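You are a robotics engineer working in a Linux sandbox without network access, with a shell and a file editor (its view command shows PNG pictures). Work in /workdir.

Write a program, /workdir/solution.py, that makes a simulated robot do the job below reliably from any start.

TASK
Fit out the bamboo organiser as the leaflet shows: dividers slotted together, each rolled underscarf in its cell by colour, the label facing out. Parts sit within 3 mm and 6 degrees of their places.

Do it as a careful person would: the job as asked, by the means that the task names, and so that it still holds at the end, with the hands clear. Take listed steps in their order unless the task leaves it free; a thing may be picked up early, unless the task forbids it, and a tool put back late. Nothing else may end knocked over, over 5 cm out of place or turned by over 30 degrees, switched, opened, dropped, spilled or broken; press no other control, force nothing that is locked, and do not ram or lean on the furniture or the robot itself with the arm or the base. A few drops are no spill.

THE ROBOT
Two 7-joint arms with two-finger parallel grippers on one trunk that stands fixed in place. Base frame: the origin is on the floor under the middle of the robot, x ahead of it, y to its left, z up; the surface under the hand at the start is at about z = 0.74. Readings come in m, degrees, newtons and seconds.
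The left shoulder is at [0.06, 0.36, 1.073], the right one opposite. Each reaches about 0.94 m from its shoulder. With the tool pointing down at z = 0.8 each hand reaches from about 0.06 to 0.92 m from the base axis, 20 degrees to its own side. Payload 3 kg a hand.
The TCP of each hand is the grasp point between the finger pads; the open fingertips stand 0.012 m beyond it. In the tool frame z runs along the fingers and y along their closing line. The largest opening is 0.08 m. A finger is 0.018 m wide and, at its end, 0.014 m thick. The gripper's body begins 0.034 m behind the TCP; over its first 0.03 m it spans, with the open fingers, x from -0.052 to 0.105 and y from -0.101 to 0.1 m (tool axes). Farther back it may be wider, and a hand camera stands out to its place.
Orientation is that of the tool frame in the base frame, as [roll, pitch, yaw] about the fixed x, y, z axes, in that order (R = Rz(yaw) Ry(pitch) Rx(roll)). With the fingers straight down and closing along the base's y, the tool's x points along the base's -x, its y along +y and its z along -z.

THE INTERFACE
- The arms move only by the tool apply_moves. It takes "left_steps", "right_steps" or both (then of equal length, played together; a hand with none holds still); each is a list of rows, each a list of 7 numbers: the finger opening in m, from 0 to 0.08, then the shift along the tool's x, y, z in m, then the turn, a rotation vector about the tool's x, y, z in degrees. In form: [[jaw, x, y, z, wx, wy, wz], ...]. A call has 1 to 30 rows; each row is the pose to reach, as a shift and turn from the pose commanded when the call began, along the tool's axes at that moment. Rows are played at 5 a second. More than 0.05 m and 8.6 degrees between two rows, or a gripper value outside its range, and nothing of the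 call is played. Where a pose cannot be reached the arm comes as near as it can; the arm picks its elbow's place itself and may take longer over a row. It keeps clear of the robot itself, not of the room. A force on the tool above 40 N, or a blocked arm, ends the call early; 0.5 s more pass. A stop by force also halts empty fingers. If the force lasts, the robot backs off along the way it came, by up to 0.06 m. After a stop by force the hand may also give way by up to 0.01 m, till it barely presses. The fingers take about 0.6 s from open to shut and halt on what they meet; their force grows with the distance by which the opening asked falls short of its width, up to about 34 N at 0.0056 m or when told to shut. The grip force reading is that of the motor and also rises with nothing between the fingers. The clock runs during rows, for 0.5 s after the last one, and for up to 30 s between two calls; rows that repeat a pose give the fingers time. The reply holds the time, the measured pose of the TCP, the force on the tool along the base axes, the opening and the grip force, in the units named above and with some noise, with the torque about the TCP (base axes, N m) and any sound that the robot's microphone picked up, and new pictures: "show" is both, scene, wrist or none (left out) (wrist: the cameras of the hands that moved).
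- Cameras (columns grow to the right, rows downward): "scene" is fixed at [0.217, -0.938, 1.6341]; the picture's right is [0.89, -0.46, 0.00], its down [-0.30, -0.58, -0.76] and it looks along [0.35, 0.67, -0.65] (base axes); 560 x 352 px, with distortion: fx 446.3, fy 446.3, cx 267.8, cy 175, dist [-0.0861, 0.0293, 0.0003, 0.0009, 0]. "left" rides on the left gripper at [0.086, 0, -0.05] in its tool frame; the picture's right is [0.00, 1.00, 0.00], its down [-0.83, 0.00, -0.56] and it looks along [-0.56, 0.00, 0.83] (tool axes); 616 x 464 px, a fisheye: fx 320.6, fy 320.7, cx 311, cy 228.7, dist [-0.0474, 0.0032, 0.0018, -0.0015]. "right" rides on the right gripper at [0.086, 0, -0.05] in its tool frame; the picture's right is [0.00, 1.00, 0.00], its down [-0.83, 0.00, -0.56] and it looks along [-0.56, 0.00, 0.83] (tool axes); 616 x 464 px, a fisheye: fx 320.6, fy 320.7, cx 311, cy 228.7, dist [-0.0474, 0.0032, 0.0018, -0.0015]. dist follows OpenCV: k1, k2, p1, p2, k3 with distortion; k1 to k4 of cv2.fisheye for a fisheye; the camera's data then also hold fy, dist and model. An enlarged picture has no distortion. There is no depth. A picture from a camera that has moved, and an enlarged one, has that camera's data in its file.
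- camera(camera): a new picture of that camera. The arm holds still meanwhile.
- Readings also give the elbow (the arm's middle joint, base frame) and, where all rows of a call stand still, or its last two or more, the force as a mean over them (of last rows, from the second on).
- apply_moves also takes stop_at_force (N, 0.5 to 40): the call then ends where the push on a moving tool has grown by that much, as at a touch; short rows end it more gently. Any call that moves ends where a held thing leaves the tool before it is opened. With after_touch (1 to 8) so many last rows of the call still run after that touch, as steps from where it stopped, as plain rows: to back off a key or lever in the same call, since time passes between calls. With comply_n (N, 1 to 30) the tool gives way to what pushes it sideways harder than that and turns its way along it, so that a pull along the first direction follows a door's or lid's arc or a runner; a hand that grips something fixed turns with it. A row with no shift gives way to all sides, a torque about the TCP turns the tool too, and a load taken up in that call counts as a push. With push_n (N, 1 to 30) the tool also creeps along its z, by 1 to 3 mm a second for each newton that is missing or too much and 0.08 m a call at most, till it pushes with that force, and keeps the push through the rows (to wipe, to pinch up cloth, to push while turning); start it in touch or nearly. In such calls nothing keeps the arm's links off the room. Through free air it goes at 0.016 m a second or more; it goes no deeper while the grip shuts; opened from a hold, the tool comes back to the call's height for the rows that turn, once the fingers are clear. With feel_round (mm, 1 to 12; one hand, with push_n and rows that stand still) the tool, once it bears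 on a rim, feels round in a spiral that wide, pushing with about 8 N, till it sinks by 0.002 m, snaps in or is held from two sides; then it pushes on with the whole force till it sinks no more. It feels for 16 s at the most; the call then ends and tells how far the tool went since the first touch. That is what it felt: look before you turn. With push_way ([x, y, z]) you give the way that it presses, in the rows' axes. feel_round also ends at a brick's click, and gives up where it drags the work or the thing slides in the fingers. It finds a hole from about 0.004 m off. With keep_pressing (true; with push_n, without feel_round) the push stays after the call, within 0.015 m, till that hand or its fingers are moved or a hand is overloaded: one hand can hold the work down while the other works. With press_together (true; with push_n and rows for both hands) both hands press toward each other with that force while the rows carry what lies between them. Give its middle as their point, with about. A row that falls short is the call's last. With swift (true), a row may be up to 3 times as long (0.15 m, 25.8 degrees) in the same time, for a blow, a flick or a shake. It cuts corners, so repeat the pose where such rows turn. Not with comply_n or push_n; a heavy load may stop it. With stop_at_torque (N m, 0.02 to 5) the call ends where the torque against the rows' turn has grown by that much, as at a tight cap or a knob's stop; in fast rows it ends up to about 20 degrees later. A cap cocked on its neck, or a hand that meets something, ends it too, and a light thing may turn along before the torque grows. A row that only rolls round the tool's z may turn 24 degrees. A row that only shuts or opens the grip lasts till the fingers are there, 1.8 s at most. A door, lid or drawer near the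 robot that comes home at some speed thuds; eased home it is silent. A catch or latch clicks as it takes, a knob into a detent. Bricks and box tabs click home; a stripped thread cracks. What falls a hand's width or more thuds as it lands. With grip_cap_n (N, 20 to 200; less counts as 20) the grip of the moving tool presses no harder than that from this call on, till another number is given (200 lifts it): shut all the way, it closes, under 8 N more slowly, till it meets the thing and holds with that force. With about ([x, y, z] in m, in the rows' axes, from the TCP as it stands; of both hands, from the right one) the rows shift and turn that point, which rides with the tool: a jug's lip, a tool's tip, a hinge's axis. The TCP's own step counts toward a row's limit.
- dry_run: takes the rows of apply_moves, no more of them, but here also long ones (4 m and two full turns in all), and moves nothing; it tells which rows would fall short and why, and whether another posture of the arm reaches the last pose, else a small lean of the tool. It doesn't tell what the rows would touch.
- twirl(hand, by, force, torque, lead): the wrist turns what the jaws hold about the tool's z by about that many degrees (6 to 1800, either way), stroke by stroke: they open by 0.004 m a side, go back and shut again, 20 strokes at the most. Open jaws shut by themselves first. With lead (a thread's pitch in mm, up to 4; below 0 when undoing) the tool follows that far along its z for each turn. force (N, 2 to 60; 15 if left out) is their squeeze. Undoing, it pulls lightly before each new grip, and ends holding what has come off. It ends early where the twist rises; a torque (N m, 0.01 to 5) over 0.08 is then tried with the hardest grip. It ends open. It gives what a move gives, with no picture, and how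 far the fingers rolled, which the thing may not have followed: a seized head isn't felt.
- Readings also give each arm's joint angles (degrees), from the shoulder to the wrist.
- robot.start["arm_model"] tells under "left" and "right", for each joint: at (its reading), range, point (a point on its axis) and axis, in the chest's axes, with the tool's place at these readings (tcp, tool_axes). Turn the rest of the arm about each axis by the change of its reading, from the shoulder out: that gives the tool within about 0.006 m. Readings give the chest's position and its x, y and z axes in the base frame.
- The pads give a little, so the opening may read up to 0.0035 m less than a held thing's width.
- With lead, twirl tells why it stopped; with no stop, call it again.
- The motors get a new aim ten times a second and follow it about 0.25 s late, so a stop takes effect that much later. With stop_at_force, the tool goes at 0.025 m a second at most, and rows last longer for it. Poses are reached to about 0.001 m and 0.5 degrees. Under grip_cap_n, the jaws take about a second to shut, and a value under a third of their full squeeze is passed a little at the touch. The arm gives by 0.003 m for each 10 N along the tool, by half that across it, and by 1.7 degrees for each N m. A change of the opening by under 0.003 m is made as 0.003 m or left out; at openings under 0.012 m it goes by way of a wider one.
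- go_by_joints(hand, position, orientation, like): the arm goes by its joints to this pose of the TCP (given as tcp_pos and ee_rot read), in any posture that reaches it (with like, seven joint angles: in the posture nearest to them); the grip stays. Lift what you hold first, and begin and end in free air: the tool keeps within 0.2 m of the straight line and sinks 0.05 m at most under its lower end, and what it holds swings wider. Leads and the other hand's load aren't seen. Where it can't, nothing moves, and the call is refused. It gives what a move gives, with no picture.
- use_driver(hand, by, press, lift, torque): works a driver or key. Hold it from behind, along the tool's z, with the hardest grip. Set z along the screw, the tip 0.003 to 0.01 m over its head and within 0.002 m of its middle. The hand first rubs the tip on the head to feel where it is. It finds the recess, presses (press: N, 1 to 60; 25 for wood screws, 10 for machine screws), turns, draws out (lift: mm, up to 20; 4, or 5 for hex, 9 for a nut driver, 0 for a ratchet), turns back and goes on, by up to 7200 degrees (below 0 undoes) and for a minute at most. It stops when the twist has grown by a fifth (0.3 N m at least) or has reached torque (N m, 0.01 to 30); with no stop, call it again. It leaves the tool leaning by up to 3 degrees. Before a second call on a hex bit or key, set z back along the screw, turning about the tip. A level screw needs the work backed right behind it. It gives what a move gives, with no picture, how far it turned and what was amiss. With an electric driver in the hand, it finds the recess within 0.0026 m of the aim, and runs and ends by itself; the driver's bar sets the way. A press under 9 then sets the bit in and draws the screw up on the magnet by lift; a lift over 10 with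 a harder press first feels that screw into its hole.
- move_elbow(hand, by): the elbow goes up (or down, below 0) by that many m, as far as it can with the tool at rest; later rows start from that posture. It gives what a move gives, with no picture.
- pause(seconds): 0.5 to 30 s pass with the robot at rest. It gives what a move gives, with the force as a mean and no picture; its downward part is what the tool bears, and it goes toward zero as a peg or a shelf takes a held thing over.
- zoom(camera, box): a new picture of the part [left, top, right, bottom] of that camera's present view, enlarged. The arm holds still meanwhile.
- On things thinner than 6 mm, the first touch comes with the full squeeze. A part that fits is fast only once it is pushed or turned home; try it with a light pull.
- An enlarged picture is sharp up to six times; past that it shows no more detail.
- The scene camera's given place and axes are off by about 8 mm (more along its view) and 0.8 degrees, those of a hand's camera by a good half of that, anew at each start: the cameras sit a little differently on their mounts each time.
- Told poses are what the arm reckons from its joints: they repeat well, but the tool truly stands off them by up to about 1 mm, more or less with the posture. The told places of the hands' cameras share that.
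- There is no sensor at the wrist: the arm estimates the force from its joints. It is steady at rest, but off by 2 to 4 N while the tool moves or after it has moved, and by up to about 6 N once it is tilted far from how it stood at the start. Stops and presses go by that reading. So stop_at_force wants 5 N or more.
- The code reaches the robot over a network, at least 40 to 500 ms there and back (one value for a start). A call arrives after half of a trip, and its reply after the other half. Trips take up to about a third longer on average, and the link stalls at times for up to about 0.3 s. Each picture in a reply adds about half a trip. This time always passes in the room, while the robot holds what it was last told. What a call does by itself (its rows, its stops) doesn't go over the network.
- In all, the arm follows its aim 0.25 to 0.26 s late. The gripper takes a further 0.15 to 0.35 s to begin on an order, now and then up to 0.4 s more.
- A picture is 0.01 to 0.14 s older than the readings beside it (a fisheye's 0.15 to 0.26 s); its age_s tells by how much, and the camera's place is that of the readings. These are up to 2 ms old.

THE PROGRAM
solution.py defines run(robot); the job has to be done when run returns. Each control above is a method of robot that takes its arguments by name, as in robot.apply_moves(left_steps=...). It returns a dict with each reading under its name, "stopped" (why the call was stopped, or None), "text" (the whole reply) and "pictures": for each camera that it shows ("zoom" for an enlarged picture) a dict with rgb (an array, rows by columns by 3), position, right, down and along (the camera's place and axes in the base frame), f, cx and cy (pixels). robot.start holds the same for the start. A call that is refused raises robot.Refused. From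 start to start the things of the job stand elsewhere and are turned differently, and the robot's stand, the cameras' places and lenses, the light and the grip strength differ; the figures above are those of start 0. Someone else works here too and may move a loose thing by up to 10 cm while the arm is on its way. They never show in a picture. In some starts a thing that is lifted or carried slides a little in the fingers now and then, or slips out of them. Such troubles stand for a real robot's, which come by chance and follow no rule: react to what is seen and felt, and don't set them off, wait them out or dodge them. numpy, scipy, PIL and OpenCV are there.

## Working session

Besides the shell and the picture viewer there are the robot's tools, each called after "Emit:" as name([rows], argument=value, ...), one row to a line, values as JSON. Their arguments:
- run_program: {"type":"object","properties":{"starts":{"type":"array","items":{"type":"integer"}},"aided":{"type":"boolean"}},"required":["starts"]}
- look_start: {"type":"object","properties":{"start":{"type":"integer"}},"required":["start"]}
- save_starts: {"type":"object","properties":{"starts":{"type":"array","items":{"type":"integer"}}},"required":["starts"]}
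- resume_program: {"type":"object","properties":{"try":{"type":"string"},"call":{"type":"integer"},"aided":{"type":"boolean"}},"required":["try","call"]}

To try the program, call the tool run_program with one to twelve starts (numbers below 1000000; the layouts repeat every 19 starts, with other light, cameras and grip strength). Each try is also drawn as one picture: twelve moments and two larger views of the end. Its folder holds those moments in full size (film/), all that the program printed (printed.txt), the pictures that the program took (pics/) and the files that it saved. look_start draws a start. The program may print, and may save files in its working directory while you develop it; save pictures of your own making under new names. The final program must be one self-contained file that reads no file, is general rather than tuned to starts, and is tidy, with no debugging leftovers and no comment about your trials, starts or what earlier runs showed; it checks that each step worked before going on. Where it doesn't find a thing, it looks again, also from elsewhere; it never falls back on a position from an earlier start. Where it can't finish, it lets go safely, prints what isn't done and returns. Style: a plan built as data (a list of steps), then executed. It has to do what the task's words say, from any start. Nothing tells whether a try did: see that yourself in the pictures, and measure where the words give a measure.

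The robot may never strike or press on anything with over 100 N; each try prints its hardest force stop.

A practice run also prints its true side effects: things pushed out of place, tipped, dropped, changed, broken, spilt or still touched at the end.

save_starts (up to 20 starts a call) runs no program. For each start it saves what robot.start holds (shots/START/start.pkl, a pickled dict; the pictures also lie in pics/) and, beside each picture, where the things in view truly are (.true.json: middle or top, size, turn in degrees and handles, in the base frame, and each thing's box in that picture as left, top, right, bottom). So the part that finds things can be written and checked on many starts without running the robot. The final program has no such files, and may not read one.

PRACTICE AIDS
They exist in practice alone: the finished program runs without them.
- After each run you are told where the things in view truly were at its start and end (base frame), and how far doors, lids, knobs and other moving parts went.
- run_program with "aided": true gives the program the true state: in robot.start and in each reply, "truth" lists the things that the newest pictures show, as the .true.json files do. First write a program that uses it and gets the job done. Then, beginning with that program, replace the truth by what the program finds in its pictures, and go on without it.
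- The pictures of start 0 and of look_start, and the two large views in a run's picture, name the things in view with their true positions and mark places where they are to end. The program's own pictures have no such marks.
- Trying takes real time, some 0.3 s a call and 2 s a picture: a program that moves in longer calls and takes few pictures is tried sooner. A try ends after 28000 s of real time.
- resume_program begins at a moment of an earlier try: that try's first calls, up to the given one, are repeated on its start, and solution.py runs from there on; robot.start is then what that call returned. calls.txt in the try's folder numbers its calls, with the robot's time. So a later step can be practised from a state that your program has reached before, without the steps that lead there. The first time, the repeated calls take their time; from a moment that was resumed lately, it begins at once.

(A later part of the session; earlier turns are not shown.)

View /tmp/m.png

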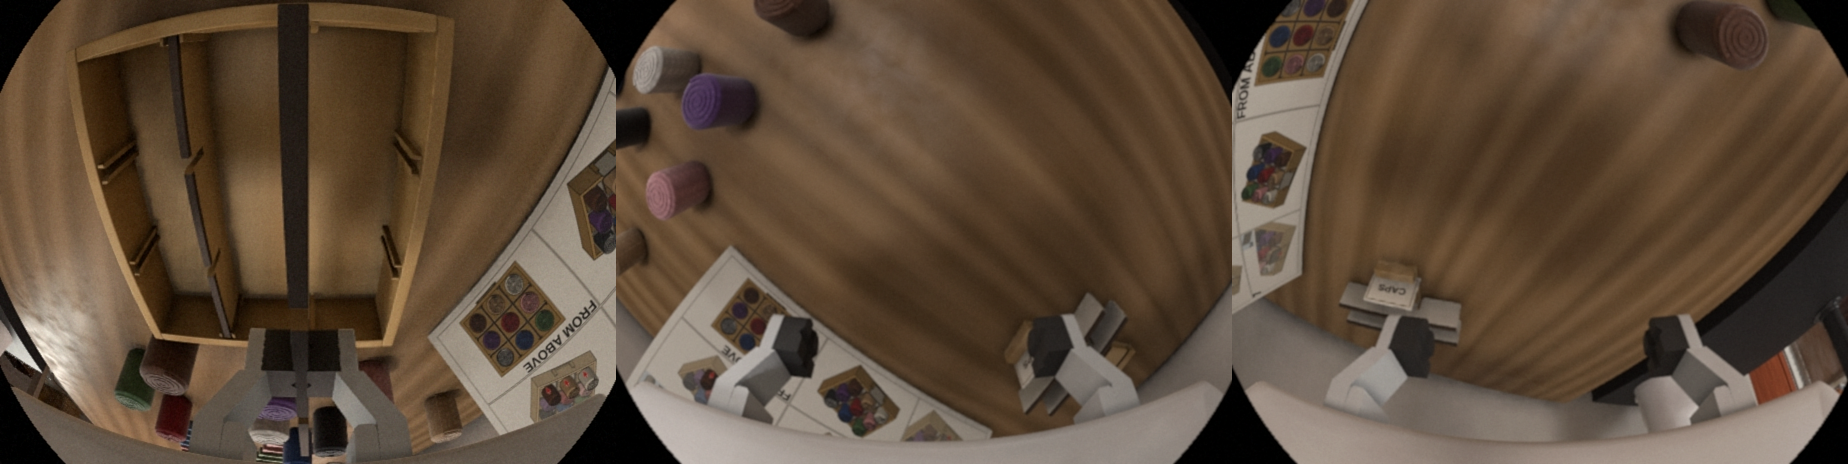

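```bash
cd /workdir; ls; cat build.sh; wc -l src/*; cat src/i_job.py
```

```text
build.sh
dev
pics
runs
shots
solution.py
src
start0
t_sum.py
#!/bin/bash
cd /workdir
if [ "$1" = final ]; then cat src/[a-z]_*.py | grep -v '^ *note(' > solution.py; else cat src/[a-z]_*.py dev/wrap.py $2 > solution.py; fi
python -c "import solution" && wc -l solution.py
   22 src/a_head.py
  102 src/b_geom.py
  190 src/c_arm.py
  312 src/d_vis.py
  149 src/e_things.py
  122 src/f_search.py
  258 src/g_table.py
  211 src/h_move.py
  372 src/i_job.py
 1738 total
# ---------------------------------------------------------------- the job

TOLERANCE = 2.5
SLIDE = 13.0
LABEL_DROP = 14.0


class Job:
    def __init__(self, robot):
        link = Link(robot)
        self.left, self.right = self.arms = Arm(link, "left"), Arm(link, "right")
        self.table = Table(self.arms)
        self.planner = Planner(self.table)
        self.fresh_views = [View(robot.start["pictures"][arm.side], arm) for arm in self.arms]
        self.surveys = 0

    def use(self, arm):
        """Send the other arm out of the way."""
        for other in self.arms:
            if other is not arm and norm(other.pose - other.rest) > 10:
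                self.planner.travel(other, other.rest)
        return arm

    def survey(self):
        """Find all things and how the cameras sit. Each new survey looks from other places."""
        table, again = self.table, self.surveys
        views, self.fresh_views, self.surveys = self.fresh_views, [], again + 1
        for thing in table.things():
            thing.sure = False
        with self.planner.keeping_above(CARRY_HEIGHT):
            for arm, spots in ((self.right, [(400, -260), (680, -260), (660, -40), (400, -40)]),
                               (self.left, [(540, 110), (560, 330)])):
                self.use(arm)
                for x, y in spots:
                    arm.sweep(frame(x - 25 * again, y - 20 * again, 1025 + 15 * again))
                    views.append(arm.look())
            table.find_box(views_by(self.left, views))
            table.find_fixtures(views)
            middle, yaw = transform(table.box.pose, [0, 0, RIM]), numbers(table.box.pose)[3] + 20 * again
            from_left = [(yaw + 90, 36, 220), (yaw - 90, 36, 220), (yaw, 6, 200), (yaw + 180, 14, 190)]
            from_right = [(-30, 20, 200), (30, 36, 230), (120, 10, 200)]
            for arm, trust, wishes in ((self.left, 20, from_left), (self.right, 1, from_right)):
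                for wish in sorted(wishes, key=lambda wish: arm.numbers(frame(*middle, wish[0]))[3]):
                    views += self.planner.look_at(self.use(arm), middle, *wish)
                table.calibrate(arm, views_by(arm, views), trust)
        table.find_fixtures(views)
        table.find_rolls(views)
        table.find_rack(views_by(self.left, views))
        table.find_holder(views)

    def look_round(self, middle):
        """Views of a spot on the table from four sides, by the nearer hand."""
        arm, target = self.table.nearer_arm(middle), np.r_[middle, TABLE + 20]
        with self.planner.keeping_above(CARRY_HEIGHT + 35):
            views = [view for turn, lean in ((0, 8), (80, 28), (-80, 28), (0, 34))
                     for view in self.planner.look_at(self.use(arm), target, arm.bearing(target) + turn, lean, 240)]
        for view in views:
            self.table.review_rolls(view)
        return views

    def search(self, thing):
        """Look for a thing where it was last known, then round about."""
        middles = thing.pose[:2, 3] + np.vstack([[0, 0], ring(200, 0, 6)[:6, :2]])
        for middle in middles.clip((380, -380), (820, 400)):
            views = self.look_round(middle)
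            if len(views) > 2 and self.table.find_again(thing, views, middle):
                return
        raise Setback(f"the {thing.name} is nowhere to be seen")

    def find_strays(self):
        for stray in self.table.things(sure=False):
            self.search(stray)

    def take(self, part, arm, grip):
        """Take the part up from where it stands, or out of the other hand."""
        giver = self.table.holder(part)
        others = [hand_solid(giver.width + APPROACH).at(giver.pose)] if giver else []
        arm.jaw = opened = min(WIDEST, grip.width + APPROACH)
        for _ in range(3):
            cost, hand = self.planner.stance(arm, part, grip, part.pose[None], APPROACH, others)
            if cost == np.inf:
                raise Setback(f"there is no room to take the {part.name}")
            self.planner.travel(arm, hand @ frame(z=BACK_OFF))
            before = part.pose
            if not self.table.waits(part, arm.look()):
                raise Setback(f"the {part.name} is not where it was")
            if norm((part.pose - before)[:3, 3]) < 3:
                break
        hand = part.pose @ inv(before) @ hand if part.kind is not ROLL else frame(*(part.pose - before)[:3, 3]) @ hand
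        if not self.close_on(arm, hand, grip):
            arm.stay(opened)
            arm.move(hand @ frame(z=BACK_OFF), stride=10)
            part.sure = bool(giver)
            part.misses.append(grip)
            raise Setback(f"the fingers did not get hold of the {part.name}")
        in_hand = inv(arm.pose) @ hand @ frame(roll=grip.askew) @ inv(grip.pose)
        in_hand[1, 3] = 0
        arm.held, part.home = Hold(part, in_hand, grip.width), None
        if giver:
            self.let_go(giver)
            self.use(arm)
        else:
            arm.move(raised(arm.pose, CARRY_HEIGHT - part.kind.underside(part.pose)), stride=12)

    def close_on(self, arm, hand, grip):
        """Bring the open fingers to the hand's pose and shut them. True if they meet the grip's width."""
        if arm.move(hand @ frame(z=BACK_OFF * 0.7), hand @ frame(z=grip.deeper / 2), stride=5, guard=8):
            return False
        if grip.deeper:
            arm.move(hand @ frame(z=-grip.deeper), stride=1, guard=7)
        arm.stay(0)
        return -min(3.5, grip.width / 2) < arm.width - grip.width < 1.6

    def drag(self, part, arm, start, end):
        """Press the shut fingertips on a lying part and draw it along. It follows them only part of the way."""
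        arm.stay(0)
        self.planner.travel(arm, raised(start, 150))
        arm.set_elbow_up(arm.pose)
        self.planner.travel(arm, raised(start, CARRY_HEIGHT - TABLE))
        self.table.review_rolls(arm.look())
        part.sure = False
        if arm.move(raised(start, -6), stride=3, guard=7):
            arm.wipe(frame(*(end - start)[:2, 3]), 10)
            part.pose = frame(*(arm.pose - start)[:2, 3] / 2) @ part.pose
        arm.move(raised(arm.pose, CARRY_HEIGHT - TABLE), stride=8)

    def sight(self, arm):
        """Take a picture and see in it whether the box and the rolls still stand where they did."""
        view = arm.look()
        self.table.review_rolls(view)
        if not self.table.confirm(self.table.box, [view], BOX_CREEP):
            raise Setback("the box is not where it was")
        return view

    def hand_over(self, giver, hand, onward):
        held = giver.held
        self.planner.travel(giver, hand)
        held.part.pose, held.part.sure, held.doubtful = giver.pose @ held.pose, True, True
        self.take(held.part, onward.arm, onward.grip)

    def set_down(self, arm, hand):
        """Press what the hand holds onto the table, which levels it. If its hold was in doubt, so is its place."""
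        part, pose, doubtful = arm.held.part, hand @ arm.held.pose, arm.held.doubtful
        self.planner.travel(arm, raised(hand, CARRY_HEIGHT - TABLE))
        self.table.review_rolls(arm.look())
        guard = 8 if part.kind is ROLL else 14
        if arm.move(raised(hand, 25), stride=5, guard=guard):
            self.planner.blocked_spots.append(pose)
            raise Setback(f"something is in the way of the {part.name}")
        arm.move(raised(hand, -5), stride=2, guard=guard - 1)
        self.let_go(arm)
        part.pose, part.sure = pose, not doubtful

    def put_aside(self, arm):
        """Set what the hand holds down on a free spot, just as it hangs, if one can be reached."""
        held, turned = arm.held, arm.pose @ arm.held.pose
        turned[:3, 3] = 0
        cost, hand = self.planner.stance(arm, held.part, held.grip, self.planner.free_spots(held.part, turned), RELEASE)
        if cost < np.inf:
            held.doubtful = True
            self.set_down(self.use(arm), hand)

    def refit_hold(self, arm, view):
        """How a divider sits in the fingers; a slide or turn in them counts only where it is distinct."""
        def fitted(pose, *spreads):
            for spread in spreads:
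                pose, result = locate([view], arm.held.part.kind.outline, pose, spread, about=view.hand)
            return pose, result

        def refitted(start):
            pose, result = fitted(start, (0.3, 1, 3, 0.7, 5, 0.5), (0.3, 0.5, 2, 0.4, 2, 0.3))
            change = numbers(inv(view.hand) @ pose @ inv(start) @ view.hand)
            return fitted(start, (0, 1, 0, 0.5, 0, 0)) if abs(change[4]) < 2 and abs(change[2]) < 3 else (pose, result)

        guesses = view.hand @ frame(z=range(0, -17, -2)) @ arm.held.pose
        steady, *slides = (fitted(guess, (0, 1, 1, 0.5, 0, 0)) for guess in guesses)
        slid = best_fit(slides)
        starts = [guesses[0], slid[0]] if slid[1].support > steady[1].support + 0.1 else guesses[:1]
        pose, result = best_fit(map(refitted, starts))
        return inv(view.hand) @ pose if result.support > 0.45 else arm.held.pose

    def put(self, arm, hand):
        """Carry the held part over the box and lower it into its place, which it has at that pose of the hand.
        A part that jams may push the box about, and a divider that jams turns in the fingers."""
        held, part, box = arm.held, arm.held.part, self.table.box
        kind, place = part.kind, inv(box.pose) @ hand @ held.pose
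        seat, side = kind.underside(place), np.sign(held.pose[0, 0])
        corner = frame(*kind.solid.halves[0, :3] * [side, 0, -1])

        def aim(height, along=0.0, across=0.0, tilt=0.0):
            """The hand's pose with the part's far lower corner at that height over the table."""
            offset = frame(side * along, across) @ corner @ frame(pitch=-side * tilt) @ inv(corner)
            return box.pose @ raised(place, height - seat) @ offset @ inv(held.pose)

        lower, attempts = {ROLL: (self.lower_roll, 5), LABEL: (self.lower_label, 5)}.get(kind, (self.lower_divider, 1))
        self.planner.travel(arm, aim(CARRY_HEIGHT - TABLE))
        for _ in range(attempts):
            if lower(arm, aim, seat, part.jams % 5):
                self.let_go(arm)
                self.check(part, arm)
                box.sure = not part.jams
                return
            part.jams += 1
            arm.move(raised(arm.pose, aim(CARRY_HEIGHT - TABLE)[2, 3] - arm.pose[2, 3]), stride=6)
        held.doubtful, box.sure = True, False
        raise Setback(f"the {part.name} does not go in")

    def lower_roll(self, arm, aim, seat, attempt):
        """True if the roll went down to its seat; it may hang lower in the fingers than it did."""
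        self.sight(arm)
        along = (0, 3, -3, 6, -6)[attempt]
        arm.move(aim(CARRY_HEIGHT - TABLE - 4, along))
        if not arm.move(aim(RIM - 12, along), aim(seat + SLIDE), stride=3, guard=8):
            arm.move(aim(seat - 3), stride=3, guard=8)
        return arm.pose[2, 3] - aim(seat)[2, 3] < SLIDE

    def lower_divider(self, arm, aim, seat, attempt):
        """Dip the far end between its ribs, draw it against the wall, and let the near end follow."""
        arm.held.pose = self.refit_hold(arm, self.sight(arm))
        across, more = ((0, 0), (0, 1), (0.8, 1), (-0.8, 1), (0, 3))[attempt]
        tilt = np.degrees(5.3 / arm.held.part.kind.solid.halves[0, 0])
        arm.move(aim(RIM + 12, -2.5 - more, across, tilt), stride=8)
        if arm.move(aim(RIM - 7, -2.5 - more, across, tilt), stride=2, guard=8):
            return False
        arm.move(aim(RIM - 7, 1.3 + more, across, tilt), stride=1, guard=10)
        if not arm.move(aim(RIM - 8, 1.3 + more, across), aim(RIM - 11, 0.5 + more), stride=1, turn=0.7, guard=9):
            arm.move(aim(seat - 3, 0.5 + more), stride=3, guard=8)
        return arm.pose[2, 3] - aim(seat)[2, 3] < SLIDE

    def lower_label(self, arm, aim, seat, attempt):
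        """Rest the label on the wall, which levels it and tells its height. Then dip the corner under the
        fingers into the holder, draw it against the post there, and let the other corner follow. If that
        one catches, it turns upward in the fingers."""
        held = arm.held
        self.sight(arm)
        arm.move(aim(RIM + 22, 0, 5.5), stride=8)
        if not arm.move(aim(RIM - 12, 0, 5.5), stride=2, guard=9 + attempt):
            return False
        held.pose = inv(arm.pose) @ raised(arm.pose @ held.pose, aim(RIM)[2, 3] - arm.pose[2, 3])
        self.sight(arm)
        arm.move(aim(RIM + 4, 0, 5.5), aim(RIM + 4, -3, -2, 7), stride=4, turn=3)
        dip = aim(HOLDER + 5, -3, -2, 7), aim(HOLDER + 5, -3, 1.2, 7), aim(HOLDER - 4, -3, 1.2, 7)
        if arm.move(*dip, stride=1.5, guard=8):
            return False
        arm.move(aim(HOLDER - 4, 2 + attempt / 2, 1.2, 7), stride=1, guard=10)
        unloaded = arm.reading("force")[2]
        caught = arm.move(aim(HOLDER - 5, 2 + attempt / 2, 1.2), aim(seat, 0.8, 0.4), stride=1, turn=1, guard=10)
        caught = caught or arm.reading("force")[2] - unloaded > 4.5
        if caught and arm.pose[2, 3] < aim(HOLDER - 6)[2, 3]:
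            held.pose = frame(pitch=-5) @ held.pose
        return not caught

    def let_go(self, arm):
        held, arm.held = arm.held, None
        held.part.pose = arm.pose @ held.pose
        arm.stay(max(held.width + 9, 12.2))
        arm.move(arm.pose @ frame(z=BACK_OFF), stride=10)

    def check(self, part, arm):
        """Look whether the part sits in its place; a plate is also looked at from its side."""
        table, views = self.table, [arm.look()]
        if part.kind is not ROLL:
            goal = table.box.pose @ LEAFLET[part.name]
            facing = numbers(goal)[3] + 90
            if part.kind is not LABEL:
                facing = min(facing, facing + 180, key=lambda yaw: abs(wrap(yaw - arm.bearing(goal[:3, 3]))))
            views += self.planner.look_at(arm, goal[:3, 3], facing, 30, 170)
        part.sure = False
        if not (table.confirm(table.box, views, BOX_CREEP) and table.sits(part, views)):
            raise Setback(f"the {part.name} is not seen to sit in its place")

    def fit_in(self, name):
        """Bring a part into its place, leg by leg, from wherever it is."""
        table, part = self.table, self.table.parts[name]
        for _ in range(16):
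            self.find_strays()
            if part.home is table.box:
                return
            goal = raised(table.box.pose @ LEAFLET[name], LABEL_DROP * (part.kind is LABEL))
            way = next((way for way in self.planner.ways(part, goal) if way.cost < np.inf), None)
            if way is None:
                part.sure = False
                if table.holder(part):
                    self.put_aside(table.holder(part))
                raise Setback(f"neither hand can bring the {name} to its place")
            arm = self.use(way.arm)
            if way.then == "dragged":
                self.drag(part, arm, part.pose @ way.grip.pose, way.hand)
            elif not arm.held:
                self.take(way.part, arm, way.grip)
            elif way.then == "goal":
                self.put(arm, way.hand)
            elif way.then == "spot":
                self.set_down(arm, way.hand)
            else:
                self.hand_over(arm, way.hand, way.then)
        raise Setback(f"the {name} comes no nearer to its place")

    def inspect(self):
        """Look the whole box over, and fit again what does not sit in its place."""
        table = self.table
        self.find_strays()
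        middle = table.box.pose[:2, 3]
        views = self.look_round(middle)
        if not (views and table.find_again(table.box, views, middle)):
            raise Setback("the box is not where it was")
        for part in table.things(table.box, table.rack):
            table.sits(part, views, TOLERANCE)
        for name in LEAFLET:
            self.fit_in(name)

    def clear_hands(self):
        self.use(None)

    def withdraw(self):
        """Lift the hands straight up from among the things."""
        for arm in self.arms:
            arm.check_hold()
            if arm.pose[2, 3] < 895:
                arm.move(raised(arm.pose, 900 - arm.pose[2, 3]), stride=8)

    def give_up(self):
        """Set down what a hand still holds, on a free spot if it can be reached, and clear the hands."""
        for arm in self.arms:
            with suppress(Setback):
                self.withdraw()
                if arm.held:
                    self.put_aside(arm)
            with suppress(Setback):
                if arm.held:
                    height = arm.held.part.kind.underside(arm.pose @ arm.held.pose) - TABLE
                    arm.move(raised(arm.pose, -height), stride=4, guard=8)
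                    self.let_go(arm)
        with suppress(Setback):
            self.clear_hands()


@dataclass
class Step:
    name: str
    action: callable
    arguments: tuple = ()
    attempts: int = 3


PLAN = [Step("survey the table", Job.survey),
        *(Step(f"fit the {name}", Job.fit_in, (name,), 10) for name in LEAFLET),
        Step("inspect the organiser", Job.inspect),
        Step("clear the hands", Job.clear_hands)]


def carry_out(job, step):
    """True if the step worked in one of its attempts."""
    for attempt in range(step.attempts):
        try:
            if attempt:
                job.withdraw()
            step.action(job, *step.arguments)
            return True
        except Setback as setback:
            print(f"{step.name}: {setback}")
    return False


def run(robot):
    job = Job(robot)
    for index, step in enumerate(PLAN):
        if not carry_out(job, step):
            job.give_up()
            print("Not done:", "; ".join(step.name for step in PLAN[index:]))
            return
    print("All parts are seen to sit in their places.")
```

```bash
cd /workdir; cat src/h_move.py; cat dev/exp10.py; cat dev/tr3.py
```

```text
# ---------------------------------------------------------------- finding the way

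CARRY_HEIGHT = 832.0
BACK_OFF = 50.0
APPROACH, RELEASE = 16.0, 10.0
ELBOW_ROOM = 150.0
DETOUR = 10.0


def raised(pose, by):
    return frame(z=by) @ pose


@dataclass
class Way:
    """An arm and grip for a part, and the hand's pose at the end of a leg. That ends at the "goal", at a
    free "spot", with the part "dragged" along, or in the air, from where another way goes on."""
    cost: float
    hand: np.ndarray = None
    part: Thing = None
    arm: Arm = None
    grip: Grip = None
    then: "str | Way" = None


def cheapest(ways):
    return min(ways, key=lambda way: way.cost, default=Way(np.inf))


class Planner:
    """Chooses stances, viewpoints and routes that keep clear of everything on the table."""

    def __init__(self, table):
        self.table, self.ceiling, self.blocked_spots = table, [], []

    def gaps(self, arm, poses):
        """The least gap of the hand and its load at each pose."""
        obstacles = self.table.fixtures + self.ceiling + self.table.solids(arm.held and arm.held.part)
        obstacles += [hand_solid(other.width).at(other.pose) for other in self.table.arms if other is not arm]
        gaps = hand_solid(arm.held.width if arm.held else max(arm.jaw, arm.width)).gaps(poses, obstacles)
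        return np.minimum(gaps, arm.held.part.kind.solid.gaps(poses @ arm.held.pose, obstacles)) if arm.held else gaps

    def route(self, arm, goal):
        """The stops of a clear way to the goal, or None."""
        ways = sorted(product((0, 900, 960, 1030), (0, 60, 130, 220)), key=lambda way: max(way[0], 860) + way[1])
        for margin, back, (height, pull) in product((15, 6), (0, 100), ways):
            ends = arm.pose, goal @ frame(z=back)
            stops = [frame(-pull, 0, max(0, height - pose[2, 3])) @ pose for pose in ends] + [goal]
            path = np.array([arm.pose, *arm.path(stops, 15, 6)])
            gaps = self.gaps(arm, path)
            steps = np.r_[0, np.cumsum(norm(np.diff(path[:, :3, 3], axis=0), axis=1))] / 8
            needed = np.minimum(margin, np.minimum(gaps[0] + steps, gaps[-1] + steps[-1] - steps)) - 1.5
            if (gaps >= needed).all() and arm.posture(path[1:])[1].min() > 3:
                return [stop for before, stop in zip([arm.pose] + stops, stops) if not np.allclose(before, stop)]
        return None

    def travel(self, arm, goal):
        stops = self.route(arm, goal)
        if stops is None:
            raise Setback(f"there is no clear way for the {arm.side} hand")
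        if stops:
            arm.sweep(*stops)

    def look_at(self, arm, target, bearing, lean, distance):
        """A view of the target from as near to the given direction and distance as the arm can come."""
        changes = np.array(list(product(range(-90, 91, 15), range(-24, 17, 8), (0, 30, 70))), float)
        changes = changes[np.argsort(abs(changes) @ [1 / 15, 1 / 8, 1 / 40])]
        bearings, leans, distances = (changes + [bearing, lean, distance]).T
        poses = frame(yaw=bearings, pitch=leans - 22)
        poses[:, :3, 3] = target + frame(yaw=bearings, pitch=leans)[:, :3, 2] * distances[:, None]
        poses = poses @ frame(*-CAMERA_IN_HAND)
        for pose in poses[(self.gaps(arm, poses) > 15) & (arm.posture(poses)[1] > 10) & (leans > -3)][:12]:
            stops = self.route(arm, pose)
            if stops:
                arm.sweep(*stops)
                return [arm.look()]
        return []

    def stance(self, arm, part, grip, poses, opened, others=()):
        """The cost of the easiest hand pose that holds the part by the grip at one of the poses, and that pose."""
        poses = (poses[:, None] @ part.kind.turns).reshape(-1, 4, 4)
        hands = poses @ grip.pose
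        level = hands[:, 2, 2] > 0.45
        if not level.any():
            return np.inf, None
        poses, hands = poses[level], hands[level]
        lift = max(0, CARRY_HEIGHT - part.kind.underside(poses[0]))
        stages = np.concatenate([hands, hands @ frame(z=BACK_OFF / 2), hands @ frame(z=BACK_OFF), raised(hands, lift)])
        obstacles = [*self.table.fixtures, *self.table.solids(part), *others]
        gaps = hand_solid(min(WIDEST, grip.width + opened)).gaps(stages, obstacles).reshape(4, -1).min(0)
        across = -hands[:, 1, 3] * np.sign(arm.rest[1, 3])
        room, fits = np.full(len(hands), -1.0), (gaps > 1) & (across < 280) & (hands[:, 1, 3] > -500)
        if fits.any():
            room[fits] = arm.posture(stages[np.tile(fits, 4)])[1].reshape(4, -1).min(0)
        twist = abs(arm.numbers(hands)[:, 3] - arm.bearing(hands[:, :3, 3]))
        costs = 25 / np.maximum(gaps - 0.5, 0.5) + 35 / np.maximum(room - 3.5, 0.5) + twist / 200
        costs += np.interp(across, (130, 245, 280), (0, 6, 30)) + np.interp(hands[:, 2, 2], (0.45, 0.6), (20, 0))
        costs[room <= 4] = np.inf
        return costs.min() + grip.cost + DETOUR * part.misses.count(grip), hands[costs.argmin()]

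    def holds(self, part, pose, opened):
        """The ways in which the arms can hold the part at the pose."""
        ways = [Way(*self.stance(arm, part, grip, pose[None], opened), part, arm, grip)
                for arm, grip in product(self.table.arms, part.kind.grips)]
        return [way for way in ways if way.cost < np.inf]

    def starts(self, part):
        if holder := self.table.holder(part):
            return [Way(0.0, holder.pose, part, holder, holder.held.grip)]
        return self.holds(part, part.pose, APPROACH)

    def to_poses(self, starts, poses, then, further_cost=0.0):
        stances = [self.stance(start.arm, start.part, start.grip, poses, RELEASE) for start in starts if len(poses)]
        return cheapest(replace(start, cost=start.cost + cost + further_cost, hand=hand, then=then)
                        for start, (cost, hand) in zip(starts, stances))

    def to_other_hand(self, start, end):
        """The hands meet in the air, each leaning to its own side."""
        lean = -45 * np.sign(start.arm.rest[1, 3])
        hands = np.concatenate(frames((520, 620), 0, 1000, 0, 0, lean)[:, None] @ frame(yaw=(0, 90, 180, 270)))
        ways = []
        for hand, room in zip(hands, start.arm.posture(hands)[1]):
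            if room > 8:
                giver = hand_solid(start.grip.width + APPROACH).at(hand)
                offered = hand @ inv(start.grip.pose)
                cost, _ = self.stance(end.arm, end.part, end.grip, offered[None], APPROACH, [giver])
                ways.append(replace(start, cost=start.cost + 35 / room + cost + end.cost, hand=hand, then=end))
        return cheapest(ways)

    def to_goal(self, starts, goal):
        """The best next leg for a part: straight to the goal, over to the other hand, or to a free spot."""
        part, held = starts[0].part, starts[0].arm.held
        direct = [replace(start, cost=10 * DETOUR) for start in starts] if held and held.doubtful else starts
        best = self.to_poses([start for start in direct if start.grip.rank == 1], goal[None], "goal")
        if best.cost < 2 * DETOUR or part.kind is LABEL:
            return best
        ends = [end for end in self.holds(part, goal, RELEASE) if end.grip.rank == 1 and not end.grip.askew]
        halfways = [Way(3 * DETOUR, None, part, arm, grip)
                    for arm, grip in product(self.table.arms, part.kind.grips) if grip.deeper]
        for start, end in sorted(product(direct, ends + halfways), key=lambda pair: pair[0].cost + pair[1].cost):
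            rights_it = end.grip.rank == start.grip.rank + 1 and start.arm is not end.arm
            if rights_it and start.cost + end.cost + 5 < best.cost:
                best = cheapest([best, self.to_other_hand(start, end)])
        for turned, detour in ((frame(), DETOUR), (frame(roll=90), 4 * DETOUR)):
            further_cost = detour + cheapest(ends).cost
            if best.cost > cheapest(starts).cost + further_cost:
                best = cheapest([best, self.to_poses(starts, self.free_spots(part, turned), "spot", further_cost)])
        return best

    def drags(self, part):
        """Straight pulls under the shut fingertips that bring a lying divider to where a hand has room at it,
        or else nearer to the robot. It may brush what stands beside it."""
        obstacles = self.table.fixtures[1:] + self.table.solids(part)
        spot, pulls = frame(*part.pose[:2, 3], TABLE + 2, numbers(part.pose)[3]), []
        for length, way in product((50, 100, 160), ring(1, 0, 24)[:-1]):
            shifts = frame(*np.linspace(0, length, 10) * way[:, None])
            end = shifts[-1] @ spot @ frame(roll=90)
            gaps = part.kind.solid.gaps(shifts @ part.pose, obstacles, 60)
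            brushing = max(0, min(0, gaps[0]) - gaps.min())
            if brushing < 15 and end[0, 3] > 400:
                stuck = not self.holds(part, end, APPROACH)
                if not stuck or way[0] < -0.5:
                    pulls.append((4 * brushing + (100 - length / 5 if stuck else length / 5 - gaps[-1]), way, shifts))
        presses = spot @ frames((-60, 0, 60), 0, 2, range(0, 360, 15), (0, -7, -15, -30, 15), (0, -7, 7, -15, 15))
        presses = presses @ frame(*(np.sign(presses[:, 2, :3].round(3)) * [9, 14, 12]).T)
        presses = presses[hand_solid(0).gaps(presses, obstacles, 10) > 1]
        arm = self.table.nearer_arm(spot[:2, 3])
        for _, way, shifts in sorted(pulls, key=lambda pull: pull[0]) if len(presses) else ():
            paths = shifts @ (frame(*-8 * way) @ presses)[:, None]
            gaps = hand_solid(0).gaps(paths.reshape(-1, 4, 4), obstacles, 10).reshape(len(paths), -1).min(1)
            order = np.argsort(presses[:, :3, 3] @ way / 6 - gaps, kind="stable")
            for path in paths[order[gaps[order] > 3][:30]]:
                if arm.posture(np.concatenate([path, raised(path, 100)]))[1].min() > 10:
                    yield Way(0.0, path[-1], part, arm, Grip(inv(part.pose) @ path[0], 0), "dragged")

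    def ways(self, part, goal):
        """Legs toward the goal. Where no hand has room at the part, it is dragged out or one beside it is set aside."""
        def distance(other):
            return norm((other.pose - part.pose)[:2, 3])

        others = [other for other in self.table.parts.values()
                  if other is not part and other.home is not self.table.box and other.kind is not LABEL]
        aside = [other for other in others if self.table.holder(other)]
        if not aside and (starts := self.starts(part)):
            yield self.to_goal(starts, goal)
        if not aside and not self.table.holder(part):
            if part.kind in (LONG, SHORT) and abs(part.pose[2, 1]) > 0.7:
                yield from self.drags(part)
            aside = [other for other in sorted(others, key=distance) if distance(other) < ELBOW_ROOM]
        for other in aside:
            yield self.to_poses(self.starts(other), self.free_spots(other, frame(), part), "spot")

    def free_spots(self, part, turned, away_from=None):
        """The handiest poses for the part on the free table between the arms."""
        poses = frames(range(400, 681, 40), range(-200, 241, 40), TABLE - part.kind.underside(turned), 0, 0, 0) @ turned
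        for shunned in self.blocked_spots[-2:] + ([away_from.pose] if away_from else []):
            poses = poses[norm((poses - shunned)[:, :2, 3], axis=1) > ELBOW_ROOM + 10]
        gaps = part.kind.solid.gaps(poses, self.table.fixtures[1:] + self.table.solids(part), 100)
        order = np.argsort(norm(poses[:, :2, 3] - [500, 0], axis=1) / 6 - gaps)
        return poses[order[gaps[order] > 20][:6]]

    @contextmanager
    def keeping_above(self, height):
        """Meanwhile, routes keep over this height, whatever may stand on the table."""
        self.ceiling = [Solid.blocks((150, 1400, -1200, 900, TABLE, height))]
        try:
            yield
        finally:
            self.ceiling = []




# experiment: wrong belief across held dividers
_refit=Job.refit_hold; _DONE=[]
def _new_refit(self,arm,view):
    pose=_refit(self,arm,view); part=arm.held.part
    if part.name not in _DONE:
        k=(int(self.table.rack.pose[0,3])//3+len(_DONE))%4; _DONE.append(part.name)
        y,yaw=[(1.5,0),(0,1),(-1.5,0),(0,-1)][k]
        print('offset',part.name,y,yaw); return frame(0,y,0,yaw)@pose
    return pose
Job.refit_hold=_new_refit
del PLAN[5:-1]
import sys,pickle,numpy as np,glob
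sys.path.insert(0,'/workdir/dev')
from off import frame,numbers,inv,Rotation,TOOL_TO_HAND,norm
L=pickle.load(open('/workdir/runs/%s/log.pkl'%sys.argv[1],'rb'))
for i,(n,kw,r,st) in enumerate(L):
    if not int(sys.argv[2])<=i<=int(sys.argv[3]): continue
    s='left' if 'left_steps' in kw or kw.get('hand')=='left' else 'right'
    if 'refused' in r: print(i,r); continue
    P=frame(*np.array(r[s+'_tcp_pos'])*1000); P[:3,:3]=Rotation.from_euler('xyz',r[s+'_ee_rot'],degrees=True).as_matrix()@TOOL_TO_HAND
    h=st['arms'][s][4]
    t=''
    if h: t='held '+str(numbers(h[1]).round(1))+' => '+str(numbers(P@h[1]).round(1))
    if h and r.get('pictures') and r.get('truth'):
        c=min(r['truth'],key=lambda x:norm(np.array(x['centre'])*1000-(P@h[1])[:3,3]))
        t+=' TRUE in hand %s tilt %s'%((inv(P)@np.r_[np.array(c['centre'])*1000,1])[:3].round(1),c.get('tilt'))
    print(i,s[0],n[:5],len(kw.get(s+'_steps',[])),'STOP' if r.get('stopped') else '',numbers(P).round(0),r[s+'_force'],r[s+'_width'],t)
```

```bash
cd /workdir; cat src/a_head.py src/b_geom.py src/c_arm.py
```

```text
"""Fit out the bamboo organiser: four dividers, nine rolled underscarves and the label.

Lengths are in mm and angles in degrees. Poses are 4x4 matrices in the base frame. A hand's
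frame lies at its TCP with x away from its camera, y along the closing line and z to the wrist.
"""
from contextlib import contextmanager, suppress
from dataclasses import dataclass, field, replace
from itertools import product

import cv2
import numpy as np
from numpy.linalg import inv, norm
from scipy.fft import fft2, ifft2
from scipy.ndimage import gaussian_filter1d, maximum_filter
from scipy.optimize import linear_sum_assignment
from scipy.spatial.transform import Rotation


class Setback(Exception):
    """A step did not work out; the text says what was seen or felt."""


# ---------------------------------------------------------------- geometry

UP = np.array([0.0, 0.0, 1.0])


def frame(x=0.0, y=0.0, z=0.0, yaw=0.0, pitch=0.0, roll=0.0):
    """A pose, or a stack of them where arrays are given. Positive pitch lifts the x axis."""
    x, y, z, yaw, pitch, roll = np.broadcast_arrays(x, y, z, yaw, pitch, roll)
    angles = np.stack([yaw, -pitch, roll], -1).reshape(-1, 3)
    pose = np.tile(np.eye(4), x.shape + (1, 1))
    pose[..., :3, :3] = Rotation.from_euler("ZYX", angles, degrees=True).as_matrix().reshape(x.shape + (3, 3))
    pose[..., :3, 3] = np.stack([x, y, z], -1)
    return pose


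def frames(*choices):
    """The stack of poses for all combinations of the choices for x, y, z, yaw, pitch and roll."""
    return frame(*np.array(list(product(*map(np.atleast_1d, choices))), float).T)


def numbers(pose):
    """The inverse of frame."""
    angles = Rotation.from_matrix(pose[..., :3, :3]).as_euler("ZYX", degrees=True) * [1, -1, 1]
    return np.concatenate([pose[..., :3, 3], angles], -1)


def transform(pose, points):
    return np.asarray(points, float) @ np.swapaxes(pose[..., :3, :3], -1, -2) + (
        pose[:3, 3] if pose.ndim == 2 else pose[:, None, :3, 3])


def unit(vectors):
    return vectors / np.maximum(norm(vectors, axis=-1, keepdims=True), 1e-12)


def wrap(angle, period=360.0):
    return (angle + period / 2) % period - period / 2


def angle_between(a, b):
    return np.degrees(np.arccos(np.clip((unit(a) * unit(b)).sum(-1), -1, 1)))


def face_normals(directions):
    i, j = np.triu_indices(directions.shape[-2], 1)
    return unit(np.cross(directions[..., i, :], directions[..., j, :]) + [0, 0, 1e-9])


@dataclass
class Solid:
    """Convex pieces, each spanned from its centre by half-lengths along shared directions."""
    centres: np.ndarray
    halves: np.ndarray
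    directions: np.ndarray = field(default_factory=lambda: np.eye(3))

    @staticmethod
    def blocks(*spans):
        spans = np.array(spans, float).reshape(-1, 3, 2)
        return Solid(spans.mean(2), np.ptp(spans, axis=2) / 2)

    @staticmethod
    def cylinder(radius, height):
        turn = np.radians(np.arange(0, 180, 30))
        directions = np.vstack([np.c_[np.cos(turn), np.sin(turn), np.zeros(6)], [0, 0, 1]])
        return Solid(np.zeros((1, 3)), np.array([[radius * np.tan(np.pi / 12)] * 6 + [height / 2]]), directions)

    def at(self, pose):
        return Solid(transform(pose, self.centres), self.halves, self.directions @ pose[:3, :3].T)

    def gaps(self, poses, others, enough=40.0):
        """For this solid carried to each pose, its least gap to the others (by separating axes)."""
        result = np.full(len(poses), enough)
        centres = transform(poses, self.centres)
        directions = self.directions @ np.swapaxes(poses[:, :3, :3], 1, 2)
        radii = norm(self.halves, axis=1) * (1 if len(self.directions) == 3 else 1.6)
        for other in others:
            spread = other.halves @ abs(other.directions)
            outside = np.maximum(abs(centres[:, :, None] - other.centres) - spread, 0)
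            near = (norm(outside, axis=-1) - radii[:, None]).min((1, 2)) < result
            if not near.any():
                continue
            theirs = np.broadcast_to(other.directions, (near.sum(),) + other.directions.shape)
            axes = np.swapaxes(face_normals(np.concatenate([directions[near], theirs], 1)), 1, 2)
            apart = abs((centres[near] @ axes)[:, :, None] - (other.centres @ axes)[:, None])
            apart -= (self.halves @ abs(directions[near] @ axes))[:, :, None]
            apart -= (other.halves @ abs(theirs @ axes))[:, None]
            result[near] = np.minimum(result[near], apart.max(-1).min((1, 2)))
        return result

    def entry(self, eye, rays, grown=0.0):
        """At which multiple of each ray from the eye this solid begins; infinite where the ray misses it."""
        axes = face_normals(self.directions).T
        half = self.halves @ abs(self.directions @ axes) + grown
        start, way = (eye - self.centres) @ axes, (rays @ axes)[:, None] + 1e-9
        ends = (-half - start) / way, (half - start) / way
        enter = np.minimum(*ends).max(-1).clip(0)
        return np.where(enter < np.maximum(*ends).min(-1), enter, np.inf).min(1)

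    def hides(self, points, eye, grown=0.0):
        return self.entry(eye, points - eye, grown) < 1


# ---------------------------------------------------------------- the arms

TOOL_TO_HAND = np.diag([-1.0, 1.0, -1.0])
CAMERA_IN_HAND = np.array([-86.0, 0.0, 50.0])
WIDEST = 80.0


def hand_solid(jaw, whole=True):
    """The room that a hand takes up, or only those pieces of it that its own camera sees."""
    fingers = [(-wide, wide, side * jaw / 2, side * (jaw / 2 + thick), low, high) for side in (-1, 1)
               for wide, thick, low, high in ((9, 14, -12, 6), (10, 20, 6, 15), (11, 27, 15, 34))]
    rest = [(-9, 9, -jaw / 2, jaw / 2, -12, 34), (25, 52, -20, 20, 36, 75), (-105, -25, -18, 18, 36, 92),
            (-30, 30, -90, 90, 110, 160), (-56, 56, -56, 56, 110, 300)]
    return Solid.blocks(*fingers, (-27, 27, -102, 102, 34, 110), *(rest if whole else []))


class Link:
    """The robot's controls, keeping the newest readings."""

    def __init__(self, robot):
        self.robot, self.readings = robot, robot.start

    def call(self, control, **arguments):
        try:
            reply = getattr(self.robot, control)(**arguments)
        except self.robot.Refused as refusal:
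            raise Setback(f"{control} was refused: {refusal}") from refusal
        if "left_tcp_pos" in reply:
            self.readings = reply
        return reply


class Arm:
    def __init__(self, link, side):
        self.link, self.side = link, side
        self.jaw = WIDEST
        self.held = None
        self.mount, self.tint = np.zeros(6), np.zeros(3)
        self.elbow_limit = 400.0
        start = link.robot.start
        model, axes = start["arm_model"][side], np.array(start["chest axes"])
        chest = np.array(start["chest position"])
        self.joints_then, self.limits = np.array(model["at"]), np.array(model["range"])
        self.pivots = (np.array(model["point"]) @ axes + chest) * 1000
        self.axes = unit(np.array(model["axis"]) @ axes)
        self.tcp_then = (np.array(model["tcp"]) @ axes + chest) * 1000
        self.hand_then = (np.array(model["tool_axes"]) @ axes).T @ TOOL_TO_HAND
        self.sense = np.sign(self.axes[0, 2])
        self.rest = frame(440, self.pivots[0, 1], 1180)

    def reading(self, name):
        return np.array(self.link.readings[f"{self.side}_{name}"])

    @property
    def pose(self):
        pose = frame(*self.reading("tcp_pos") * 1000)
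        pose[:3, :3] = Rotation.from_euler("xyz", self.reading("ee_rot"), degrees=True).as_matrix() @ TOOL_TO_HAND
        return pose

    @property
    def width(self):
        return float(self.reading("width")) * 1000

    def bearing(self, points):
        return np.degrees(np.arctan2(points[..., 1] - self.pivots[0, 1], points[..., 0] - self.pivots[0, 0]))

    def numbers(self, poses):
        """As numbers(), with the yaw that lies within the travel of the last joint."""
        values = numbers(poses)
        middle = self.bearing(values) - self.sense * self.limits[6].mean()
        values[..., 3] = middle + wrap(values[..., 3] - middle)
        return values

    def forward(self, joints):
        turn, shift = np.tile(np.eye(3), (len(joints), 1, 1)), np.zeros((len(joints), 3))
        pivots, axes = [], []
        for pivot, axis, angle in zip(self.pivots, self.axes, np.radians(joints - self.joints_then).T):
            pivots.append(turn @ pivot + shift)
            axes.append(turn @ axis)
            turn = turn @ Rotation.from_rotvec(angle[:, None] * axis).as_matrix()
            shift = pivots[-1] - turn @ pivot
        return turn @ self.tcp_then + shift, turn @ self.hand_then, np.stack(pivots, 1), np.stack(axes, 1)

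    def solve(self, poses, joints, free, rounds):
        """Joints for the poses by least motion of the free ones, and the room that they have left."""
        joints = joints.copy()
        for _ in range(rounds):
            tcp, hand, pivots, axes = self.forward(joints)
            twist = Rotation.from_matrix(poses[:, :3, :3] @ np.swapaxes(hand, 1, 2)).as_rotvec()
            error = np.c_[poses[:, :3, 3] - tcp, 300 * twist]
            slopes = np.concatenate([np.cross(axes, tcp[:, None] - pivots), 300 * axes], 2)[:, free]
            damped = np.swapaxes(slopes, 1, 2) @ slopes + 30 * np.eye(6)
            step = (slopes @ np.linalg.solve(damped, error[..., None]))[..., 0]
            joints[:, free] += np.degrees(step / np.maximum(1, abs(step).max(1, keepdims=True) / 0.35))
        room = np.minimum(joints - self.limits[:, 0], self.limits[:, 1] - joints)
        room[:, 3] = np.minimum(room[:, 3] + 5, joints[:, 3] - 30)
        fine = (norm(error, axis=1) < 3) & (pivots[:, 3, 1] < self.elbow_limit)
        return joints, np.where(fine, room.min(1), -1.0)

    def posture(self, poses):
        """The joints that reach each pose with the elbow up, and their room in degrees."""
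        values = self.numbers(poses)
        joints = np.tile([0.0, 25, 0, 115, 0, 40, 0], (len(poses), 1))
        joints[:, 0] = self.sense * self.bearing(values)
        joints[:, 6] = joints[:, 0] - self.sense * values[:, 3]
        return self.solve(poses, joints, [0, 1, 3, 4, 5, 6], 14)

    def rows_in_hand(self, path):
        """How many poses of the path the arm follows before its drifting elbow has to be set up again."""
        joints = self.reading("joint angles")[None]
        for count, pose in enumerate(path):
            joints, room = self.solve(pose[None], joints, list(range(7)), 4)
            if room[0] < 3 or abs(joints[0, 2]) > 35:
                return count
        return len(path)

    def set_elbow_up(self, pose):
        angles = Rotation.from_matrix(pose[:3, :3] @ TOOL_TO_HAND).as_euler("xyz", degrees=True)
        self.link.call("go_by_joints", hand=self.side, position=(pose[:3, 3] / 1000).tolist(),
                       orientation=angles.tolist(), like=self.posture(pose[None])[0][0].tolist())

    def path(self, stops, stride, turn):
        """Poses from the present one through the stops, at most a stride and a turn apart."""
        values = self.numbers(np.array([self.pose, *stops]))
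        legs = []
        for a, b in zip(values, values[1:]):
            count = max(norm((b - a)[:3]) / stride, abs(b - a)[3:].sum() / turn, 1)
            legs.append(np.linspace(a, b, int(np.ceil(count)) + 1)[1:])
        return frame(*np.vstack(legs).T)

    def play(self, path, guard=None, **options):
        """One call of rows. True if the guard force ended it."""
        steps = inv(self.pose) @ path
        turns = Rotation.from_matrix(steps[:, :3, :3]).as_rotvec(degrees=True) @ TOOL_TO_HAND
        rows = np.c_[np.full(len(path), self.jaw / 1000), steps[:, :3, 3] @ TOOL_TO_HAND / 1000, turns]
        options[f"{self.side}_steps"] = rows.tolist()
        stopped = self.link.call("apply_moves", **options, **({"stop_at_force": guard} if guard else {}))["stopped"]
        if stopped and "left the tool" in stopped:
            self.lose_hold()
        self.check_hold()
        if stopped and not (guard and "force" in stopped):
            raise Setback(stopped)
        if not stopped and norm(self.pose[:3, 3] - path[-1, :3, 3]) > (30 if "push_n" in options else 8):
            raise Setback(f"the {self.side} hand fell short of its aim")
        return bool(stopped)

    def check_hold(self):
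        if self.held and self.width < self.held.width / 2:
            self.lose_hold()

    def lose_hold(self):
        lost, self.held = self.held, None
        lost.part.pose, lost.part.sure = self.pose @ lost.pose, False
        raise Setback(f"the {lost.part.name} is no longer between the fingers")

    def move(self, *stops, stride=20.0, turn=5.0, guard=None):
        """Go straight through the stops. True if the guard force ended the move."""
        path = self.path(stops, stride, turn)
        return any(self.play(path[first:first + 30], guard) for first in range(0, len(path), 30))

    def sweep(self, *stops):
        """A long move through free air, which keeps the elbow from swinging out."""
        path = self.path(stops, *((25.0, 6.0) if self.held else (42.0, 7.8)))
        while len(path):
            count = self.rows_in_hand(path[:30])
            if not count or count < len(path[:30]) and abs(self.reading("joint angles")[2]) > 6:
                self.set_elbow_up(self.pose if count else path[0])
                count = self.rows_in_hand(path[:30])
            if not count:
                raise Setback(f"the {self.side} arm has no room to go on")
            self.play(path[:count])
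            path = path[count:]

    def wipe(self, shift, force):
        """Go along the table with a steady push down on it, as far as the elbow allows."""
        path = self.path([self.pose, shift @ self.pose], 7, 5)
        path = np.concatenate([path[[0] * 5], path[1:self.rows_in_hand(path)]])[:30]
        self.play(path, guard=2.5 * force, push_n=force, push_way=(-self.pose[2, :3] @ TOOL_TO_HAND).tolist())

    def stay(self, jaw=None, **options):
        self.jaw = self.jaw if jaw is None else jaw
        options[f"{self.side}_steps"] = [[self.jaw / 1000, 0, 0, 0, 0, 0, 0]]
        reply = self.link.call("apply_moves", **options)
        self.check_hold()
        return reply

    def look(self):
        return View(self.stay(show="wrist")["pictures"][self.side], self)
```

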